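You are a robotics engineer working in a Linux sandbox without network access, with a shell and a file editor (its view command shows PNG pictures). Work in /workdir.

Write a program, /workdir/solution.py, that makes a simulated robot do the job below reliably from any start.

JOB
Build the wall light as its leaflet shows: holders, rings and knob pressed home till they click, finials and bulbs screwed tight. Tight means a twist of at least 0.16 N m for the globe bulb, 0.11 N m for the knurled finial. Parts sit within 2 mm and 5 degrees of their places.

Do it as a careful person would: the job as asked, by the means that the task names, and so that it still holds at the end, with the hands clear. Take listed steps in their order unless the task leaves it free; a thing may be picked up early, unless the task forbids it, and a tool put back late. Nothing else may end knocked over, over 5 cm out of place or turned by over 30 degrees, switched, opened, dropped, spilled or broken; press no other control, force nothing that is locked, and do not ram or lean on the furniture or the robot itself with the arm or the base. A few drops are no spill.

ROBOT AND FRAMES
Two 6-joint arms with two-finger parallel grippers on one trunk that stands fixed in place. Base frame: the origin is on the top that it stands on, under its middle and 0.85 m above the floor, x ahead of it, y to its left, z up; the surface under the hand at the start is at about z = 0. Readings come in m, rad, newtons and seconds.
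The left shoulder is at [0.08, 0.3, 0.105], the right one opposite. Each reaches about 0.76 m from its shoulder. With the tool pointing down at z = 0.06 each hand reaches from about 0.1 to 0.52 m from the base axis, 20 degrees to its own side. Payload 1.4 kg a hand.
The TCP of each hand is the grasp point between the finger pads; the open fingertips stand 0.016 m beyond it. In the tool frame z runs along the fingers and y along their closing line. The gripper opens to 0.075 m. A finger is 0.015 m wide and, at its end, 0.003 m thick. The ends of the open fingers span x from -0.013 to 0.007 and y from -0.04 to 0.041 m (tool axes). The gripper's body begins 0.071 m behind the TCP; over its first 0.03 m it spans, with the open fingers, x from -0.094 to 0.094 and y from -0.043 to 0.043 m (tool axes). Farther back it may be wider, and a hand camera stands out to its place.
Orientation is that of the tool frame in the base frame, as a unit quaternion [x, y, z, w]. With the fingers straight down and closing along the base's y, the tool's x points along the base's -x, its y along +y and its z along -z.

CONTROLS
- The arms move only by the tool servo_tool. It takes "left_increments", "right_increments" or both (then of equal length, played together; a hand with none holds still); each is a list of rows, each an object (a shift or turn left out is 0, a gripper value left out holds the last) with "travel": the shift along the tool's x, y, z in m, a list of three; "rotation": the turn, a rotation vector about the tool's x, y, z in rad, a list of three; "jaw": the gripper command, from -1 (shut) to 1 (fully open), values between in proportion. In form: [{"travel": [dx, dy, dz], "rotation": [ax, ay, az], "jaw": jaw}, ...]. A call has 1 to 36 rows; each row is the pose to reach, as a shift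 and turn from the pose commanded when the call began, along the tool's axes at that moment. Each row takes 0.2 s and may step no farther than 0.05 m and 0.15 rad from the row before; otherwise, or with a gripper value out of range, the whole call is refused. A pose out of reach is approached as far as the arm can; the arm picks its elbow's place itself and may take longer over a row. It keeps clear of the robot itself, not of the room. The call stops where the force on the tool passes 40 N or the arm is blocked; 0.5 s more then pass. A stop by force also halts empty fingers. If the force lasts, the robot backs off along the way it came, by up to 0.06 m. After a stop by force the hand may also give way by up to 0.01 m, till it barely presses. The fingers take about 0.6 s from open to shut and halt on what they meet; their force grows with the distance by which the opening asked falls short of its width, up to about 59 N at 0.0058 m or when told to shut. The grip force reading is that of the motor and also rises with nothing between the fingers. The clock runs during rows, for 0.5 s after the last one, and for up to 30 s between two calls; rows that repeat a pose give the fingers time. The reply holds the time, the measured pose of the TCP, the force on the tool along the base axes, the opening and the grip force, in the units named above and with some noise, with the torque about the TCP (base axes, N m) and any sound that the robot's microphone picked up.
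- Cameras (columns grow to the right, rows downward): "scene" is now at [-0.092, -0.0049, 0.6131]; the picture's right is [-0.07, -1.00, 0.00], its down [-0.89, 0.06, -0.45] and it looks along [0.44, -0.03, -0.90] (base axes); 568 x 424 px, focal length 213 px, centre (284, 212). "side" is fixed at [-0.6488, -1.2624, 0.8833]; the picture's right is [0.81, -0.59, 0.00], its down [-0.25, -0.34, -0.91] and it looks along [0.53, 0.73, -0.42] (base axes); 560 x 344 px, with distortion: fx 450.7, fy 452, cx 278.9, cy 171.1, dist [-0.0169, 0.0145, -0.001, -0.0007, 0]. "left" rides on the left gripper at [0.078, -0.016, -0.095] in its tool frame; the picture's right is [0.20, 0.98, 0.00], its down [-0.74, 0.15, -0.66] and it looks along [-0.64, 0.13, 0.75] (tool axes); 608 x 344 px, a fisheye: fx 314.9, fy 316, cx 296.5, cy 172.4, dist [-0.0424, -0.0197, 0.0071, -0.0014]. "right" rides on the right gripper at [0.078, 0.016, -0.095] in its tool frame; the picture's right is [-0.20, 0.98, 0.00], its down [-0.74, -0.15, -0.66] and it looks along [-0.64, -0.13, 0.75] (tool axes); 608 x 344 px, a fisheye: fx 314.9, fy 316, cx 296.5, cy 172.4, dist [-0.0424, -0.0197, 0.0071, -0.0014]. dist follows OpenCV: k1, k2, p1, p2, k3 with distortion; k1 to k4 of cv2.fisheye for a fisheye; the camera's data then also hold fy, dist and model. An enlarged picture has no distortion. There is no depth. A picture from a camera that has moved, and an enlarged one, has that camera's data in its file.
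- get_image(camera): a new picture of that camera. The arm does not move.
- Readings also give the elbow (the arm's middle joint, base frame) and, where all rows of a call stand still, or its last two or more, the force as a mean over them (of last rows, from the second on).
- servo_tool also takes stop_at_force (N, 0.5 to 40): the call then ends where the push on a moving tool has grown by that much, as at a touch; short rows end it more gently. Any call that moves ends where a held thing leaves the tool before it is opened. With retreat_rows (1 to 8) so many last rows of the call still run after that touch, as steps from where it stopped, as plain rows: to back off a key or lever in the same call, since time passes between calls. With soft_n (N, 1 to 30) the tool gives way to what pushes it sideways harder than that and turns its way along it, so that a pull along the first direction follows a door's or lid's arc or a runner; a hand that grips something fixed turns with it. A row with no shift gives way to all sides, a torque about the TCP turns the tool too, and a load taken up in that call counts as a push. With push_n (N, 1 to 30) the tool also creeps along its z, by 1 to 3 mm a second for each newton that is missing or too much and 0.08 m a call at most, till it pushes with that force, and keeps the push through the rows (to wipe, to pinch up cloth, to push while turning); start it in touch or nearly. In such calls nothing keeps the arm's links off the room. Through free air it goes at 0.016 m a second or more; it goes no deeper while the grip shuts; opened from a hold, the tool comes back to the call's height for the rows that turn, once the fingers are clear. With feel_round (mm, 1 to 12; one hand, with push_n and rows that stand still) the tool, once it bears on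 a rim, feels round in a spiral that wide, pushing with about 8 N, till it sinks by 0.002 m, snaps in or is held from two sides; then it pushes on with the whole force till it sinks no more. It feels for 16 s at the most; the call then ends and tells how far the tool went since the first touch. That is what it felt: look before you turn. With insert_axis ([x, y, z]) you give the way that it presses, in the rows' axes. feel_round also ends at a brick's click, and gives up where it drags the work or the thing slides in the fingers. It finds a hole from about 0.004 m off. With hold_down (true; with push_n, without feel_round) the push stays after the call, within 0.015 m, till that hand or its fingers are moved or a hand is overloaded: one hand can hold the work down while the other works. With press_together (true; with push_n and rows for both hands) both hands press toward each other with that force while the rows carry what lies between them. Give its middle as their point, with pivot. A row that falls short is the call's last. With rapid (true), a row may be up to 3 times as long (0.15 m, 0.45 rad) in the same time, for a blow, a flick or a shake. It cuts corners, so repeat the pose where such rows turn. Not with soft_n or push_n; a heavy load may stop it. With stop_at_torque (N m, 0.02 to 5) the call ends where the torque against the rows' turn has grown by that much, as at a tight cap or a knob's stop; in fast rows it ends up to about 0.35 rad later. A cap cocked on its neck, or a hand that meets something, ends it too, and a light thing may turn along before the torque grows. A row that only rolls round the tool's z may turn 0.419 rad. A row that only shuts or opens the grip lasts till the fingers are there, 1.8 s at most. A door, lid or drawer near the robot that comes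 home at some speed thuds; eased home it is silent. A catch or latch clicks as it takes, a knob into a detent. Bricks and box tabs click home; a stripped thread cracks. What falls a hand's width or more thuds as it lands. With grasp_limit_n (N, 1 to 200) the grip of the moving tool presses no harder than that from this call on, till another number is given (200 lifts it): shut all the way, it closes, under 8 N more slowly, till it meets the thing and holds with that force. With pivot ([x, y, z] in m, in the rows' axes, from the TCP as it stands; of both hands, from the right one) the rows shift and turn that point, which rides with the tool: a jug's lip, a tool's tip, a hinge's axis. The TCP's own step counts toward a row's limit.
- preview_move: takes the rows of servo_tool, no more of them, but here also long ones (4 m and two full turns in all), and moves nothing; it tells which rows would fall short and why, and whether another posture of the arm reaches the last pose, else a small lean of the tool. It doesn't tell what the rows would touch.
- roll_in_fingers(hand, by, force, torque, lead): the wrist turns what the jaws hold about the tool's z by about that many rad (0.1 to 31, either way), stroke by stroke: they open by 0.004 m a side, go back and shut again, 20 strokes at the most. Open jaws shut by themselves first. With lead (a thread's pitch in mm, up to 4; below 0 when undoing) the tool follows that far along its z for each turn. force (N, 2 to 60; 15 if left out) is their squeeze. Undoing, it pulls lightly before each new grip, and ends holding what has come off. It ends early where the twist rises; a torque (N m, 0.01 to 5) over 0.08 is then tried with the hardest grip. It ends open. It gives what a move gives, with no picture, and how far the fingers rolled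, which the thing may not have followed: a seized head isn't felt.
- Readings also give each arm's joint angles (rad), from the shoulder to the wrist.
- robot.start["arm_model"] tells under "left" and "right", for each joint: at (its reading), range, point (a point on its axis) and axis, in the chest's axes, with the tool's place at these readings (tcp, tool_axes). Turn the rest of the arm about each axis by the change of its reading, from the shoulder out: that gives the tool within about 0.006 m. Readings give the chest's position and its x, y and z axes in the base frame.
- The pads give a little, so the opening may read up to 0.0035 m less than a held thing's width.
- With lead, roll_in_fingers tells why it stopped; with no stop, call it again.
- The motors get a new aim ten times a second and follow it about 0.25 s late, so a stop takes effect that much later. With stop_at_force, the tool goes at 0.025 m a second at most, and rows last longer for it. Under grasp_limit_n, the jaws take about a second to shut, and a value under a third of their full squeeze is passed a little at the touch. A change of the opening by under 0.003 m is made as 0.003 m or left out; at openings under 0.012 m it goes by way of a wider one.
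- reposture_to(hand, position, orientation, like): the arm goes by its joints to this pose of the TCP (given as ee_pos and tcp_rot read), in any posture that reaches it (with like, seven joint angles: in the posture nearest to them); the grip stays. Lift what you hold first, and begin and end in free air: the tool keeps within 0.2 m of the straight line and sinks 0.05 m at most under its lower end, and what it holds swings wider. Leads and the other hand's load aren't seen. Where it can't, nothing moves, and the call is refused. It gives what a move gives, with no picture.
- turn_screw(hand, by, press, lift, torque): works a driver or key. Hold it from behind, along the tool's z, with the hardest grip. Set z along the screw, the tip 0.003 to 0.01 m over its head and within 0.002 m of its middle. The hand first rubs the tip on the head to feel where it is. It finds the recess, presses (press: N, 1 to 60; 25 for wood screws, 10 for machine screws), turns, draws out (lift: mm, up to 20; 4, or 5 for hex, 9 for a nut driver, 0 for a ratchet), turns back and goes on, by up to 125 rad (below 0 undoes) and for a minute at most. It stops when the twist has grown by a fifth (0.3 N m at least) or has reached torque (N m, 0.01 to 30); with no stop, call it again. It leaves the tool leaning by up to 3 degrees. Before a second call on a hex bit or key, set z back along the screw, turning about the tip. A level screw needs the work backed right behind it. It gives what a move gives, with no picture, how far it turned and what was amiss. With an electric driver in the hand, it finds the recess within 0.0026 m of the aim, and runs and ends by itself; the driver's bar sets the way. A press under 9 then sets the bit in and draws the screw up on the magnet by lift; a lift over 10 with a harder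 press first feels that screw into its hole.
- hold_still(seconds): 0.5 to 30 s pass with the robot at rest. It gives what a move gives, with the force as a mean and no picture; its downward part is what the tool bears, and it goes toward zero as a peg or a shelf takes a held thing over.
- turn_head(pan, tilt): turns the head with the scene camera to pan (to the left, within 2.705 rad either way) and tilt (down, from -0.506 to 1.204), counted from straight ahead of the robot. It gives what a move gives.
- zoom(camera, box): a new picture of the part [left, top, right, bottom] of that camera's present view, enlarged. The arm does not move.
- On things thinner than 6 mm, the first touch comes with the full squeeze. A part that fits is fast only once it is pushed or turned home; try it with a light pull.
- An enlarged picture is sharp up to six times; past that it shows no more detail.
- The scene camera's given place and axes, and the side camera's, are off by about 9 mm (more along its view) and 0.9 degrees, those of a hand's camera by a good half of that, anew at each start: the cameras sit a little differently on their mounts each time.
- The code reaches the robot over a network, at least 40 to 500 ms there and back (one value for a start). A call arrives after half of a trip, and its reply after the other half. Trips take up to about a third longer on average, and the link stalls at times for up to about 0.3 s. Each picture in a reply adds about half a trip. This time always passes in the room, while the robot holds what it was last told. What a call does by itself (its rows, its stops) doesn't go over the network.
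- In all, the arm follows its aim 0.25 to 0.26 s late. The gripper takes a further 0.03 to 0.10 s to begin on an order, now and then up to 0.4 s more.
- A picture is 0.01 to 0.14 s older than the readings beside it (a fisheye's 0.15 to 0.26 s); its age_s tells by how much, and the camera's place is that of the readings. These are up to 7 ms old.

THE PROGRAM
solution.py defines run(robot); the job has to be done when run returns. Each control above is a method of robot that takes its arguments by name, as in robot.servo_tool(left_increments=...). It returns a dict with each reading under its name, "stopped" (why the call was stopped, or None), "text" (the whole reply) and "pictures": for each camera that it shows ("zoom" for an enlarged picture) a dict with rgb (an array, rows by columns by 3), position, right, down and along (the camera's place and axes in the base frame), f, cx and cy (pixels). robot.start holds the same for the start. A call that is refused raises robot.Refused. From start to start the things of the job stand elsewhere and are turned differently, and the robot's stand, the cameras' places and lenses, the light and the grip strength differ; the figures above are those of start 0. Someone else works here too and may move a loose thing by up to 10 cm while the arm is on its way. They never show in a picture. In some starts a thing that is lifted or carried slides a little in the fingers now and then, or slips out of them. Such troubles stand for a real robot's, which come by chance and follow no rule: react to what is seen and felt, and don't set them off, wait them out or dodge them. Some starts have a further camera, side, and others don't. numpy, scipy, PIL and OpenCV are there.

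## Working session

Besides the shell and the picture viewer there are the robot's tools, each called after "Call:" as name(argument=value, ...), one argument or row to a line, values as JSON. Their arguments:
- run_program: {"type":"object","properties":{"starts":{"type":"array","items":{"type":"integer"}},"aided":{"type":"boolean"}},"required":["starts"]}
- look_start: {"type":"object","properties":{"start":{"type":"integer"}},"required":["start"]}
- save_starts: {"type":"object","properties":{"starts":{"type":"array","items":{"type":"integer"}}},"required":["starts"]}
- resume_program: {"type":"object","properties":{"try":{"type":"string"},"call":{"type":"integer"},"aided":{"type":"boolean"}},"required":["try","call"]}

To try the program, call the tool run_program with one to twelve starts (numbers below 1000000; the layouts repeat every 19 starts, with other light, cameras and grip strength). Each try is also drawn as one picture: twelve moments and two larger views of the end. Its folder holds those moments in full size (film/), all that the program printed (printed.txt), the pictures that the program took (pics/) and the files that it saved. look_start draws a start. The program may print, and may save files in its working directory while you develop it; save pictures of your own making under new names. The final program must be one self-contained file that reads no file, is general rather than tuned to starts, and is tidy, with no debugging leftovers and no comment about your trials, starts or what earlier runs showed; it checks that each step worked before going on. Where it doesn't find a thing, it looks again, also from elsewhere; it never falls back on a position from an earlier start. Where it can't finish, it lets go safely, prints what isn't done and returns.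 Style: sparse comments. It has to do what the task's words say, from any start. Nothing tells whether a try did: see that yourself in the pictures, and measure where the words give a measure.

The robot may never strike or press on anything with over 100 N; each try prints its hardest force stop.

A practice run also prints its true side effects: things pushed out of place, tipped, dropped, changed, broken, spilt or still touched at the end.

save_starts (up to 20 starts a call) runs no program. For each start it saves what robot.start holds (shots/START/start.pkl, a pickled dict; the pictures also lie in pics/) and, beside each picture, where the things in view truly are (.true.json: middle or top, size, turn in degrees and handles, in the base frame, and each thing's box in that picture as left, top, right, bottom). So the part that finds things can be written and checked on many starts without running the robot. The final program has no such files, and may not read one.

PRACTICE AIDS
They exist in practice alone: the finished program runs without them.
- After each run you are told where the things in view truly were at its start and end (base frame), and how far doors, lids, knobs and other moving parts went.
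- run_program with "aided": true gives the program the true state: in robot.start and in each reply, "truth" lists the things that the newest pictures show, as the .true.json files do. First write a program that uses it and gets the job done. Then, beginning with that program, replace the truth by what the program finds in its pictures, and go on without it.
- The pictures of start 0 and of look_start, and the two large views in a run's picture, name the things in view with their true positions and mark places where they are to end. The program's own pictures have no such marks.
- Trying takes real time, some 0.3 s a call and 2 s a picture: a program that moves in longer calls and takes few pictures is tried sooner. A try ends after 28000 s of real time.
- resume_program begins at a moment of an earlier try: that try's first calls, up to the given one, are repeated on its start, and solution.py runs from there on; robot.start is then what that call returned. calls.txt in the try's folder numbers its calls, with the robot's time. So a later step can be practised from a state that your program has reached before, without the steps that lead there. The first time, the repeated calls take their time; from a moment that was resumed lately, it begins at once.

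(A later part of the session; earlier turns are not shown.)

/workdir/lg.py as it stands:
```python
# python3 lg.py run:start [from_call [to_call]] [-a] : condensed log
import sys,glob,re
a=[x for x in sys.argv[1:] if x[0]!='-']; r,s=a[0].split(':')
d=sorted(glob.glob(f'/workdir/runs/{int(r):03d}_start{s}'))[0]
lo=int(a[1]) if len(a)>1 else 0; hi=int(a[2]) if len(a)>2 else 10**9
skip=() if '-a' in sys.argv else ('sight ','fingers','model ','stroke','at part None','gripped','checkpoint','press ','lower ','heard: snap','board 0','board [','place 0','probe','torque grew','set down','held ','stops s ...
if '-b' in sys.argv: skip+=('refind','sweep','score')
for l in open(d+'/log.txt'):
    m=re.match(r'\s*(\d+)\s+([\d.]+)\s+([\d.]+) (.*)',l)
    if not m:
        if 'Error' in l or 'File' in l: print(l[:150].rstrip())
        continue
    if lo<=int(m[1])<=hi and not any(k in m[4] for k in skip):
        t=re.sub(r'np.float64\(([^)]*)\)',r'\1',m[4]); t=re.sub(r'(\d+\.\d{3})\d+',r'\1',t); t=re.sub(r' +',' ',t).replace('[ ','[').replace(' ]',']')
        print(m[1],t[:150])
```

Call:
run_program(
  starts=[61,65,56,59],
)

```text
start 61: the program ran to its end; ended at 545 s after 263 calls; force stops 0; side effects: none; picture: runs/040_start61/film.png
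truly, at the start (base frame, m): light backboard middle [0.294, 0.285, 0.027], turned 158.0 degrees; rosette middle [0.305, 0.505, 0.011], turned -90.0 degrees; amber shade middle [0.238, 0.076, 0.012], turned -90.0 degrees; rosette middle [0.305, 0.583, 0.011], turned -90.0 degrees; amber shade middle [0.238, -0.012, 0.012], turned -90.0 degrees; rosette middle [0.305, 0.661, 0.011], turned -90.0 degrees; amber shade middle [0.238, -0.1, 0.012], turned -90.0 degrees; cover plate middle [0.408, 0.59, 0.013], turned -90.0 degrees; lamp holder middle [0.114, 0.481, 0.013], turned -175.0 degrees; shade ring middle [0.318, 0.076, 0.013], turned -90.0 degrees; globe bulb middle [0.365, 0.111, 0.024], turned -166.0 degrees; lamp holder middle [0.18, 0.448, 0.013], turned -75.0 degrees; shade ring middle [0.324, 0.01, 0.013], turned -96.0 degrees; globe bulb middle [0.354, 0.049, 0.024], turned 160.0 degrees; lamp holder middle [0.095, 0.599, 0.013], turned -38.0 degrees; shade ring middle [0.309, -0.093, 0.013], turned -135.0 degrees
truly, at the end (base frame, m): light backboard middle [0.295, 0.285, 0.027], turned 158.0 degrees; rosette middle [0.305, 0.505, 0.011], turned -90.0 degrees; amber shade middle [0.238, 0.076, 0.012], turned -90.0 degrees; rosette middle [0.305, 0.583, 0.011], turned -90.0 degrees; amber shade middle [0.238, -0.012, 0.012], turned -90.0 degrees; rosette middle [0.305, 0.661, 0.011], turned -90.0 degrees; amber shade middle [0.238, -0.1, 0.012], turned -90.0 degrees; cover plate middle [0.289, 0.273, 0.036], turned 158.0 degrees; lamp holder middle [0.29, 0.273, 0.048], turned 95.0 degrees; shade ring middle [0.318, 0.076, 0.013], turned -90.0 degrees; globe bulb middle [0.365, 0.111, 0.024], turned -166.0 degrees; lamp holder middle [0.216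, 0.303, 0.048], turned -147.0 degrees; shade ring middle [0.324, 0.01, 0.013], turned -96.0 degrees; globe bulb middle [0.354, 0.049, 0.024], turned 160.0 degrees; lamp holder middle [0.364, 0.243, 0.048], turned 144.0 degrees; shade ring middle [0.309, -0.093, 0.013], turned -135.0 degrees

start 65: the program ran to its end; ended at 708 s after 306 calls; force stops 0; side effects: none; picture: runs/040_start65/film.png
truly, at the start (base frame, m): light backboard middle [0.266, 0.301, 0.027], turned 123.0 degrees; rosette middle [0.305, 0.505, 0.011], turned -90.0 degrees; amber shade middle [0.238, 0.076, 0.012], turned -90.0 degrees; rosette middle [0.305, 0.583, 0.011], turned -90.0 degrees; amber shade middle [0.238, -0.012, 0.012], turned -90.0 degrees; rosette middle [0.272, 0.66, 0.011], turned 154.0 degrees; amber shade middle [0.238, -0.1, 0.012], turned -90.0 degrees; cover plate middle [0.408, 0.59, 0.013], turned -90.0 degrees; lamp holder middle [0.088, 0.456, 0.013], turned 165.0 degrees; shade ring middle [0.318, 0.076, 0.013], turned -90.0 degrees; globe bulb middle [0.396, 0.076, 0.042], turned -90.0 degrees; lamp holder middle [0.225, 0.542, 0.018], turned -171.0 degrees; shade ring middle [0.329, -0.032, 0.013], turned -6.0 degrees; globe bulb middle [0.396, -0.008, 0.042], turned -90.0 degrees; lamp holder middle [0.059, 0.606, 0.013], turned 114.0 degrees; shade ring middle [0.318, -0.084, 0.013], turned -90.0 degrees
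truly, at the end (base frame, m): light backboard middle [0.266, 0.301, 0.027], turned 123.0 degrees; rosette middle [0.305, 0.505, 0.011], turned -90.0 degrees; amber shade middle [0.238, 0.076, 0.012], turned -90.0 degrees; rosette middle [0.305, 0.583, 0.011], turned -90.0 degrees; amber shade middle [0.238, -0.012, 0.012], turned -90.0 degrees; rosette middle [0.272, 0.66, 0.011], turned 154.0 degrees; amber shade middle [0.238, -0.1, 0.012], turned -90.0 degrees; cover plate middle [0.256, 0.295, 0.036], turned 123.0 degrees; lamp holder middle [0.256, 0.294, 0.048], turned 149.0 degrees; shade ring middle [0.318, 0.076, 0.013], turned -90.0 degrees; globe bulb middle [0.396, 0.076, 0.042], turned -90.0 degrees; lamp holder middle [0.212, 0.361, 0.048], turned 121.0 degrees; shade ring middle [0.329, -0.032, 0.013], turned -6.0 degrees; globe bulb middle [0.396, -0.008, 0.042], turned -90.0 degrees; lamp holder middle [0.299, 0.227, 0.048], turned 93.0 degrees; shade ring middle [0.318, -0.084, 0.013], turned -90.0 degrees

start 56: the program ran to its end; ended at 709 s after 350 calls; force stops 3, the hardest at 57 N; side effects: none; picture: runs/040_start56/film.png
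truly, at the start (base frame, m): light backboard middle [0.286, 0.313, 0.027], turned -156.0 degrees; rosette middle [0.305, 0.505, 0.011], turned -90.0 degrees; amber shade middle [0.243, 0.1, 0.012], turned -92.0 degrees; rosette middle [0.305, 0.583, 0.011], turned -90.0 degrees; amber shade middle [0.24, 0.012, 0.012], turned -92.0 degrees; rosette middle [0.305, 0.661, 0.011], turned -90.0 degrees; amber shade middle [0.237, -0.076, 0.012], turned -92.0 degrees; cover plate middle [0.408, 0.59, 0.013], turned -90.0 degrees; lamp holder middle [0.166, 0.593, 0.013], turned -95.0 degrees; shade ring middle [0.32, 0.122, 0.013], turned -80.0 degrees; globe bulb middle [0.401, 0.095, 0.042], turned -92.0 degrees; lamp holder middle [0.069, 0.669, 0.013], turned 110.0 degrees; shade ring middle [0.336, 0.039, 0.013], turned 116.0 degrees; globe bulb middle [0.398, 0.011, 0.042], turned -92.0 degrees; lamp holder middle [0.099, 0.53, 0.013], turned 52.0 degrees; shade ring middle [0.306, -0.046, 0.013], turned -156.0 degrees
truly, at the end (base frame, m): light backboard middle [0.286, 0.313, 0.027], turned -156.0 degrees; rosette middle [0.305, 0.505, 0.011], turned -90.0 degrees; amber shade middle [0.243, 0.1, 0.012], turned -92.0 degrees; rosette middle [0.305, 0.583, 0.011], turned -90.0 degrees; amber shade middle [0.24, 0.012, 0.012], turned -92.0 degrees; rosette middle [0.305, 0.661, 0.011], turned -90.0 degrees; amber shade middle [0.237, -0.076, 0.012], turned -92.0 degrees; cover plate middle [0.291, 0.301, 0.036], turned -156.0 degrees; lamp holder middle [0.291, 0.301, 0.048], turned 177.0 degrees; shade ring middle [0.32, 0.122, 0.013], turned -80.0 degrees; globe bulb middle [0.401, 0.095, 0.042], turned -92.0 degrees; lamp holder middle [0.365, 0.333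, 0.048], turned 98.0 degrees; shade ring middle [0.336, 0.039, 0.013], turned 116.0 degrees; globe bulb middle [0.398, 0.011, 0.042], turned -92.0 degrees; lamp holder middle [0.218, 0.268, 0.048], turned 69.0 degrees; shade ring middle [0.306, -0.046, 0.013], turned -156.0 degrees

start 59: the program ran to its end; ended at 703 s after 311 calls; force stops 0; side effects: none; picture: runs/040_start59/film.png
truly, at the start (base frame, m): light backboard middle [0.273, 0.103, 0.027], turned -51.0 degrees; rosette middle [0.305, 0.305, 0.011], turned -90.0 degrees; amber shade middle [0.235, -0.122, 0.012], turned -90.0 degrees; rosette middle [0.289, 0.38, 0.011], turned 10.0 degrees; amber shade middle [0.235, -0.21, 0.012], turned -90.0 degrees; rosette middle [0.305, 0.461, 0.011], turned -90.0 degrees; amber shade middle [0.235, -0.298, 0.012], turned -90.0 degrees; cover plate middle [0.408, 0.39, 0.013], turned -90.0 degrees; lamp holder middle [0.228, 0.416, 0.018], turned -167.0 degrees; shade ring middle [0.327, -0.098, 0.013], turned 94.0 degrees; globe bulb middle [0.429, -0.147, 0.025], turned -22.0 degrees; lamp holder middle [0.133, 0.402, 0.012], turned -39.0 degrees; shade ring middle [0.3, -0.174, 0.013], turned 8.0 degrees; globe bulb middle [0.424, -0.232, 0.024], turned 0.0 degrees; lamp holder middle [0.144, 0.504, 0.013], turned -127.0 degrees; shade ring middle [0.3, -0.26, 0.013], turned -143.0 degrees
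truly, at the end (base frame, m): light backboard middle [0.274, 0.103, 0.027], turned -51.0 degrees; rosette middle [0.305, 0.305, 0.011], turned -90.0 degrees; amber shade middle [0.235, -0.122, 0.012], turned -90.0 degrees; rosette middle [0.289, 0.38, 0.011], turned 10.0 degrees; amber shade middle [0.235, -0.21, 0.012], turned -90.0 degrees; rosette middle [0.305, 0.461, 0.011], turned -90.0 degrees; amber shade middle [0.235, -0.298, 0.012], turned -90.0 degrees; cover plate middle [0.285, 0.111, 0.036], turned 129.0 degrees; lamp holder middle [0.334, 0.049, 0.048], turned 72.0 degrees; shade ring middle [0.327, -0.098, 0.013], turned 94.0 degrees; globe bulb middle [0.429, -0.147, 0.025], turned -22.0 degrees; lamp holder middle [0.233, 0.173, 0.048], turned -72.0 degrees; shade ring middle [0.3, -0.174, 0.013], turned 8.0 degrees; globe bulb middle [0.424, -0.232, 0.024], turned 0.0 degrees; lamp holder middle [0.284, 0.111, 0.048], turned 155.0 degrees; shade ring middle [0.3, -0.26, 0.013], turned -143.0 degrees
```

```bash
cd /workdir; for s in 61 65 56 59; do echo == $s; grep "place\|probe\|wiggle\|DONE\|FAIL\|release\|straighten" runs/040_start$s/log.txt | python3 -c "
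import sys,re
out=''
for l in sys.stdin:
    t=l[18:].strip()
    if t.startswith('place'):
        a=re.findall(r'array\(\[(.*?)\]',t); out+=' q%s(%s)'%(t.split()[1],a[-1].replace(' ','') if a else '')
    elif t.startswith('probe'): out+=' probe'+re.sub(' +',' ',re.findall(r'\[.*?\]',t)[1])
    elif t.startswith('wiggle'): out+=' w'+re.findall(r'\[(.*?)\]',t)[1].split()[2]
    elif t.startswith('release'): out+=' R'
    elif t.startswith('straighten'): out+=' >'
    else: print(out,t[:11]); out=''
"; done
```

```text
== 61
 R probe[ 1.13 -0.02 5.76] q0.87(-1.19,-0.39) > q0.92(-0.11,-0.09) R q0.82(0.24,0.04) DONE holder
 R R probe[-0.21 -0.18 6.05] q0.87(0.19,0.05) R q0.83(0.49,0.14) DONE holder
 R probe[-0.2 0.45 6.46] q0.9(-0.25,0.2) R q0.82(-0.18,0.45) DONE holder
 w24.69 w15.42 w0. R q0.8(0.21,0.45) DONE plate 
== 65
 R probe[0.23 0.14 6.16] q0.83(-1.18,-1.7) > q0.83(0.25,-0.26) R q0.82(1.78,1.96) DONE holder
 R R probe[1.31 0.22 6.71] q0.9(-0.55,-1.11) > q0.92(-0.03,-0.24) R q0.83(0.24,0.3) DONE holder
 R R probe[-0.04 0. 6.04] q0.81(-0.08,0.2) R q0.83(-0.1,0.66) DONE holder
 w27.17 w15.93 w0.67 R q0.92(0.54,-0.47) DONE plate 
== 56
 R probe[-0.07 0.06 4.89] q0.77(-0.07,-0.04) R q0.83(0.6,-0.09) DONE holder
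 R R probe[0.08 0.46 6.59] q0.81(0.06,0.05) R q0.81(0.58,0.08) DONE holder
 R probe[ 2.99 -0.72 10.55] probe[ 3.97 -0.09 10.26] probe[0.66 0.69 6.65] q0.85(-0.5,0.11) R q0.77(0.24,-0.2) DONE holder
 w26.49 w14.8 w0.54 R q0.86(-0.02,-0.55) DONE plate 
== 59
 R probe[ 0.87 -1.03 6.64] q0.83(0.56,0.11) R q0.74(0.46,0.15) DONE holder
 R R probe[ 2.32 -1.6 10.98] probe[-0.11 -0.57 7.37] q0.82(0.18,0.35) R q0.78(0.06,0.31) DONE holder
 R R probe[-0.61 0.03 5.6 ] q0.85(0.09,-0.63) > q0.84(0.07,-0.31) R q0.88(-0.14,-0.18) DONE holder
 w27.63 w19.43 w0.43 R q0.84(0.07,0.75) DONE plate 
```

```bash
cd /workdir && ls && wc -l src/*.py && python3 lg.py 40:56 | head -150
```

```text
ba.py
dev_base.py
dev_tail.py
dv.py
ex
exp.py
lg.py
log.txt
mk.py
mont.py
pics
pl.sh
runs
shots
show.py
solution.py
src
st.py
start0
sub.py
t_asm.py
t_asm2.py
t_b4.py
t_b5.py
t_bd.py
t_board.py
t_board2.py
t_board3.py
t_bulb.py
t_cal.py
t_cal2.py
t_cal3.py
t_cal4.py
t_cal5.py
t_ck.py
t_close.py
t_col.py
t_d2.py
t_dims.py
t_f.py
t_fall.py
t_fing.py
t_fing2.py
t_grip.py
t_guard.py
t_guard2.py
t_guard3.py
t_guard4.py
t_held.py
t_held2.py
t_hold.py
t_hold2.py
t_hold3.py
t_hold4.py
t_k2.py
t_k3.py
t_kin.py
t_knob.py
t_l.py
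t_lag.py
t_map.py
t_mouth.py
t_mouth2.py
t_mouth3.py
t_near.py
t_p38.py
t_parts.py
t_ph.py
t_pl.py
t_pl2.py
t_plan.py
t_prof.py
t_put.py
t_put2.py
t_reach.py
t_rect.py
t_spot.py
t_spot2.py
t_tiles.py
t_tray.py
t_v.py
t_v2.py
t_wide.py
t_x.py
t_x2.py
t_z.py
tmp
vw.py
   195 src/a_geom.py
   373 src/b_vision.py
   311 src/c_parts.py
   237 src/d_arm.py
   144 src/e_space.py
   278 src/f_bench.py
   156 src/g_survey.py
   390 src/h_handler.py
   330 src/i_job.py
  2414 total
70 track 0.79 [0.26 0.06 -0.25 -3.57 -1.32 0.38]
86 plan holder left cost 2.12 [100.08 536.52 15.48] lean -42 0.57 0.041 0.47 0.041 [100. 596.66 25.5] 0.001
88 refind holder [1.0, 1.0] [-0.29 2.13 -0.08] [-0.62 -0.79 0.] True
91 refind holder [0.9] [-0.21 -1.62 -0.58] [-0.62 -0.78 -0.] True
97  * servo_tool stopped in row 4 (left hand): the force on the tool passed its limit at 47 N (the readings are from after the stop) (hand on the robot's
98 at part stopped in row 4 (left hand): the force on the tool passed its limit at 47 N (the readings are from after the stop) (hand on the robot's body)
99 plan holder left cost 2.14 [167.36 601.18 14.98] lean -42 0.55 0.041 0.47 0.041 [240. 556.66 30.5] 0.001
101 refind holder [1.0, 1.0] [0.23 -0.31 -0.46] [0.09 1. 0.] True
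101 plan holder left cost 3.52 [99.58 537.03 14.82] lean -48 0.94 0.035 0.59 0.041 [100. 596.66 25.5] 0.001
103 refind holder [0.91, 0.91] [0.4 1.13 0.14] [-0.62 -0.79 0.01] True
106 refind holder [0.89] [0.24 -1.14 -0.02] [-0.62 -0.79 -0.] True
108  * servo_tool None ["left hand out of reach, approached as far as the arm can: row 2 (row 2: the arm would meet the robot's body; short by 0.004 m and
109 at part out of reach [-0.54 -0.3 24.64] [0.4 -1.3 3.6]
110 plan holder left cost 3.81 [71.1 676.88 15.43] lean 84 0.03 0.041 0.23 0.041 [100. 636.66 12.5] 0.001
112 refind holder [0.91, 0.9] [-0.25 0.8 -0.48] [0.34 -0.94 0.01] True
112 plan holder left cost 2.42 [70.85 677.69 14.95] lean -48 0.43 0.041 0.60 0.041 [100. 636.66 25.5] 0.001
114 refind holder [0.96] [0.58 -0.15 0.84] [0.34 -0.94 -0.01] True
126 release 0.037 0.036
127 plan holder left direct cost 0.01 [100.6 635.44 25.5] lean 0 0.01 0.041 0.00 0.041 [364.19 338.13 47.7] 0.001
129 refind holder [0.82] [0.44 -1.39 1.92] [0. -0. 1.] True
150 release 0.037 0.036
152 DONE holder (-0.08, 0.013) True
152 plan holder left cost 3.34 [100.21 537.01 14.94] lean -42 0.58 0.041 0.47 0.041 [100. 616.66 25.5] 0.001
154 refind holder [0.9, 0.91] [-0.52 1.13 0.19] [-0.62 -0.79 0.01] True
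157 refind holder [0.8] [-0.84 -0.93 -0.01] [-0.62 -0.79 -0.] True
163  * servo_tool stopped in row 4 (left hand): the force on the tool passed its limit at 57 N (the readings are from after the stop) (hand on the robot's
164 at part stopped in row 4 (left hand): the force on the tool passed its limit at 57 N (the readings are from after the stop) (hand on the robot's body)
165 plan holder left cost 3.88 [167.59 600.86 14.51] lean 84 0.03 0.041 0.23 0.041 [100. 636.66 12.5] 0.001
167 refind holder [1.0] [-0.09 -1.27 -0.55] [0.09 1. -0.] True
181 release 0.037 0.036
182 plan holder left cost 2.33 [99.97 639.02 12.5] lean 54 0.45 0.041 0.62 0.041 [160. 596.66 25.5] 0.001
184 refind holder [1.0, 1.0] [0.54 -2.64 2.68] [-0.89 -0.45 -0.] True
186 refind holder [1.0] [-1.29 1.41 -0.05] [-0.89 -0.45 0.01] False
199 release 0.037 0.037
200 plan holder left direct cost 0.01 [161.57 601.4 25.5] lean 0 0.00 0.041 0.01 0.041 [291.73 306.35 47.7] 0.001
202 refind holder [0.75] [-0.95 -1.18 1.65] [0. -0. 1.] True
221 release 0.037 0.036
223 DONE holder (0.0, 0.013) True
223 plan holder left cost 3.96 [98.85 537.21 15.12] lean -48 0.46 0.041 0.58 0.041 [140. 596.66 25.5] 0.001
225 refind holder [0.92, 0.9] [1.07 0.63 -0.03] [-0.62 -0.79 0.01] True
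228 refind holder [0.95] [-0.62 -0.11 -0.16] [-0.62 -0.79 -0.] True
243 plan holder left cost 2.48 [99.1 536.47 12.71] lean -42 0.60 0.041 0.48 0.041 [140. 596.66 25.5] 0.001
245 refind holder [0.9, 0.9] [1.11 1.41 2.19] [-0.62 -0.79 0.] True
248 refind holder [0.88] [-1.14 -0.85 -0.1] [-0.62 -0.79 -0.] True
254  * servo_tool stopped in row 5 (left hand): the force on the tool passed its limit at 48 N (the readings are from after the stop) (hand on the robot's
255 at part stopped in row 5 (left hand): the force on the tool passed its limit at 48 N (the readings are from after the stop) (hand on the robot's body)
256 plan holder left cost 3.53 [99.07 537.03 14.8] lean -48 0.93 0.035 0.58 0.041 [140. 596.66 25.5] 0.001
258 refind holder [0.9, 0.91] [0.96 1.19 -0.08] [-0.62 -0.79 0.] True
261 refind holder [0.89] [-0.03 -0.58 0.36] [-0.62 -0.79 -0.] True
267 plan holder left cost 4.09 [99.99 537.64 15.08] lean -48 0.89 0.035 0.58 0.041 [140. 596.66 25.5] 0.001
269 refind holder [0.9, 0.91] [-0.06 0.49 -0.3] [-0.62 -0.79 0.] True
272 refind holder [0.89] [-0.73 -0.03 -0.02] [-0.62 -0.79 -0.] True
283 release 0.037 0.036
284 plan holder left direct cost 0.63 [141.32 596.1 25.5] lean 0 0.00 0.041 0.03 0.041 [218.12 274.73 47.7] 0.001
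286 refind holder [0.75] [0.59 -1.05 1.41] [0. -0. 1.] True
317 release 0.037 0.036
319 DONE holder (0.08, 0.013) True
319 plan plate left direct cost 0.70 [409.64 595.71 14.27] lean 6 0.39 0.062 0.21 0.066 [291.64 307.02 36.] 0.001
321 refind plate [0.83] [0.33 -0.51 -1.94] [-0. 0. 1.] True
338 hover [0.31 0.02 35.23 -1.13 -2.19 -1.06]
340 wiggle [32.8 26.8] [0.2 -0.08 26.49] [-0.7 -0.9 -0.6]
341 wiggle [26.8 16.] [0.3 -0.03 14.8] [-0.4 0.7 -0.5]
346 wiggle [16. -3.] [-0.4 0.36 0.54] [-0.5 -0.4 5.3]
348 release 0.068 0.067
350 DONE plate (0.0, 0.013) True
350 end
```

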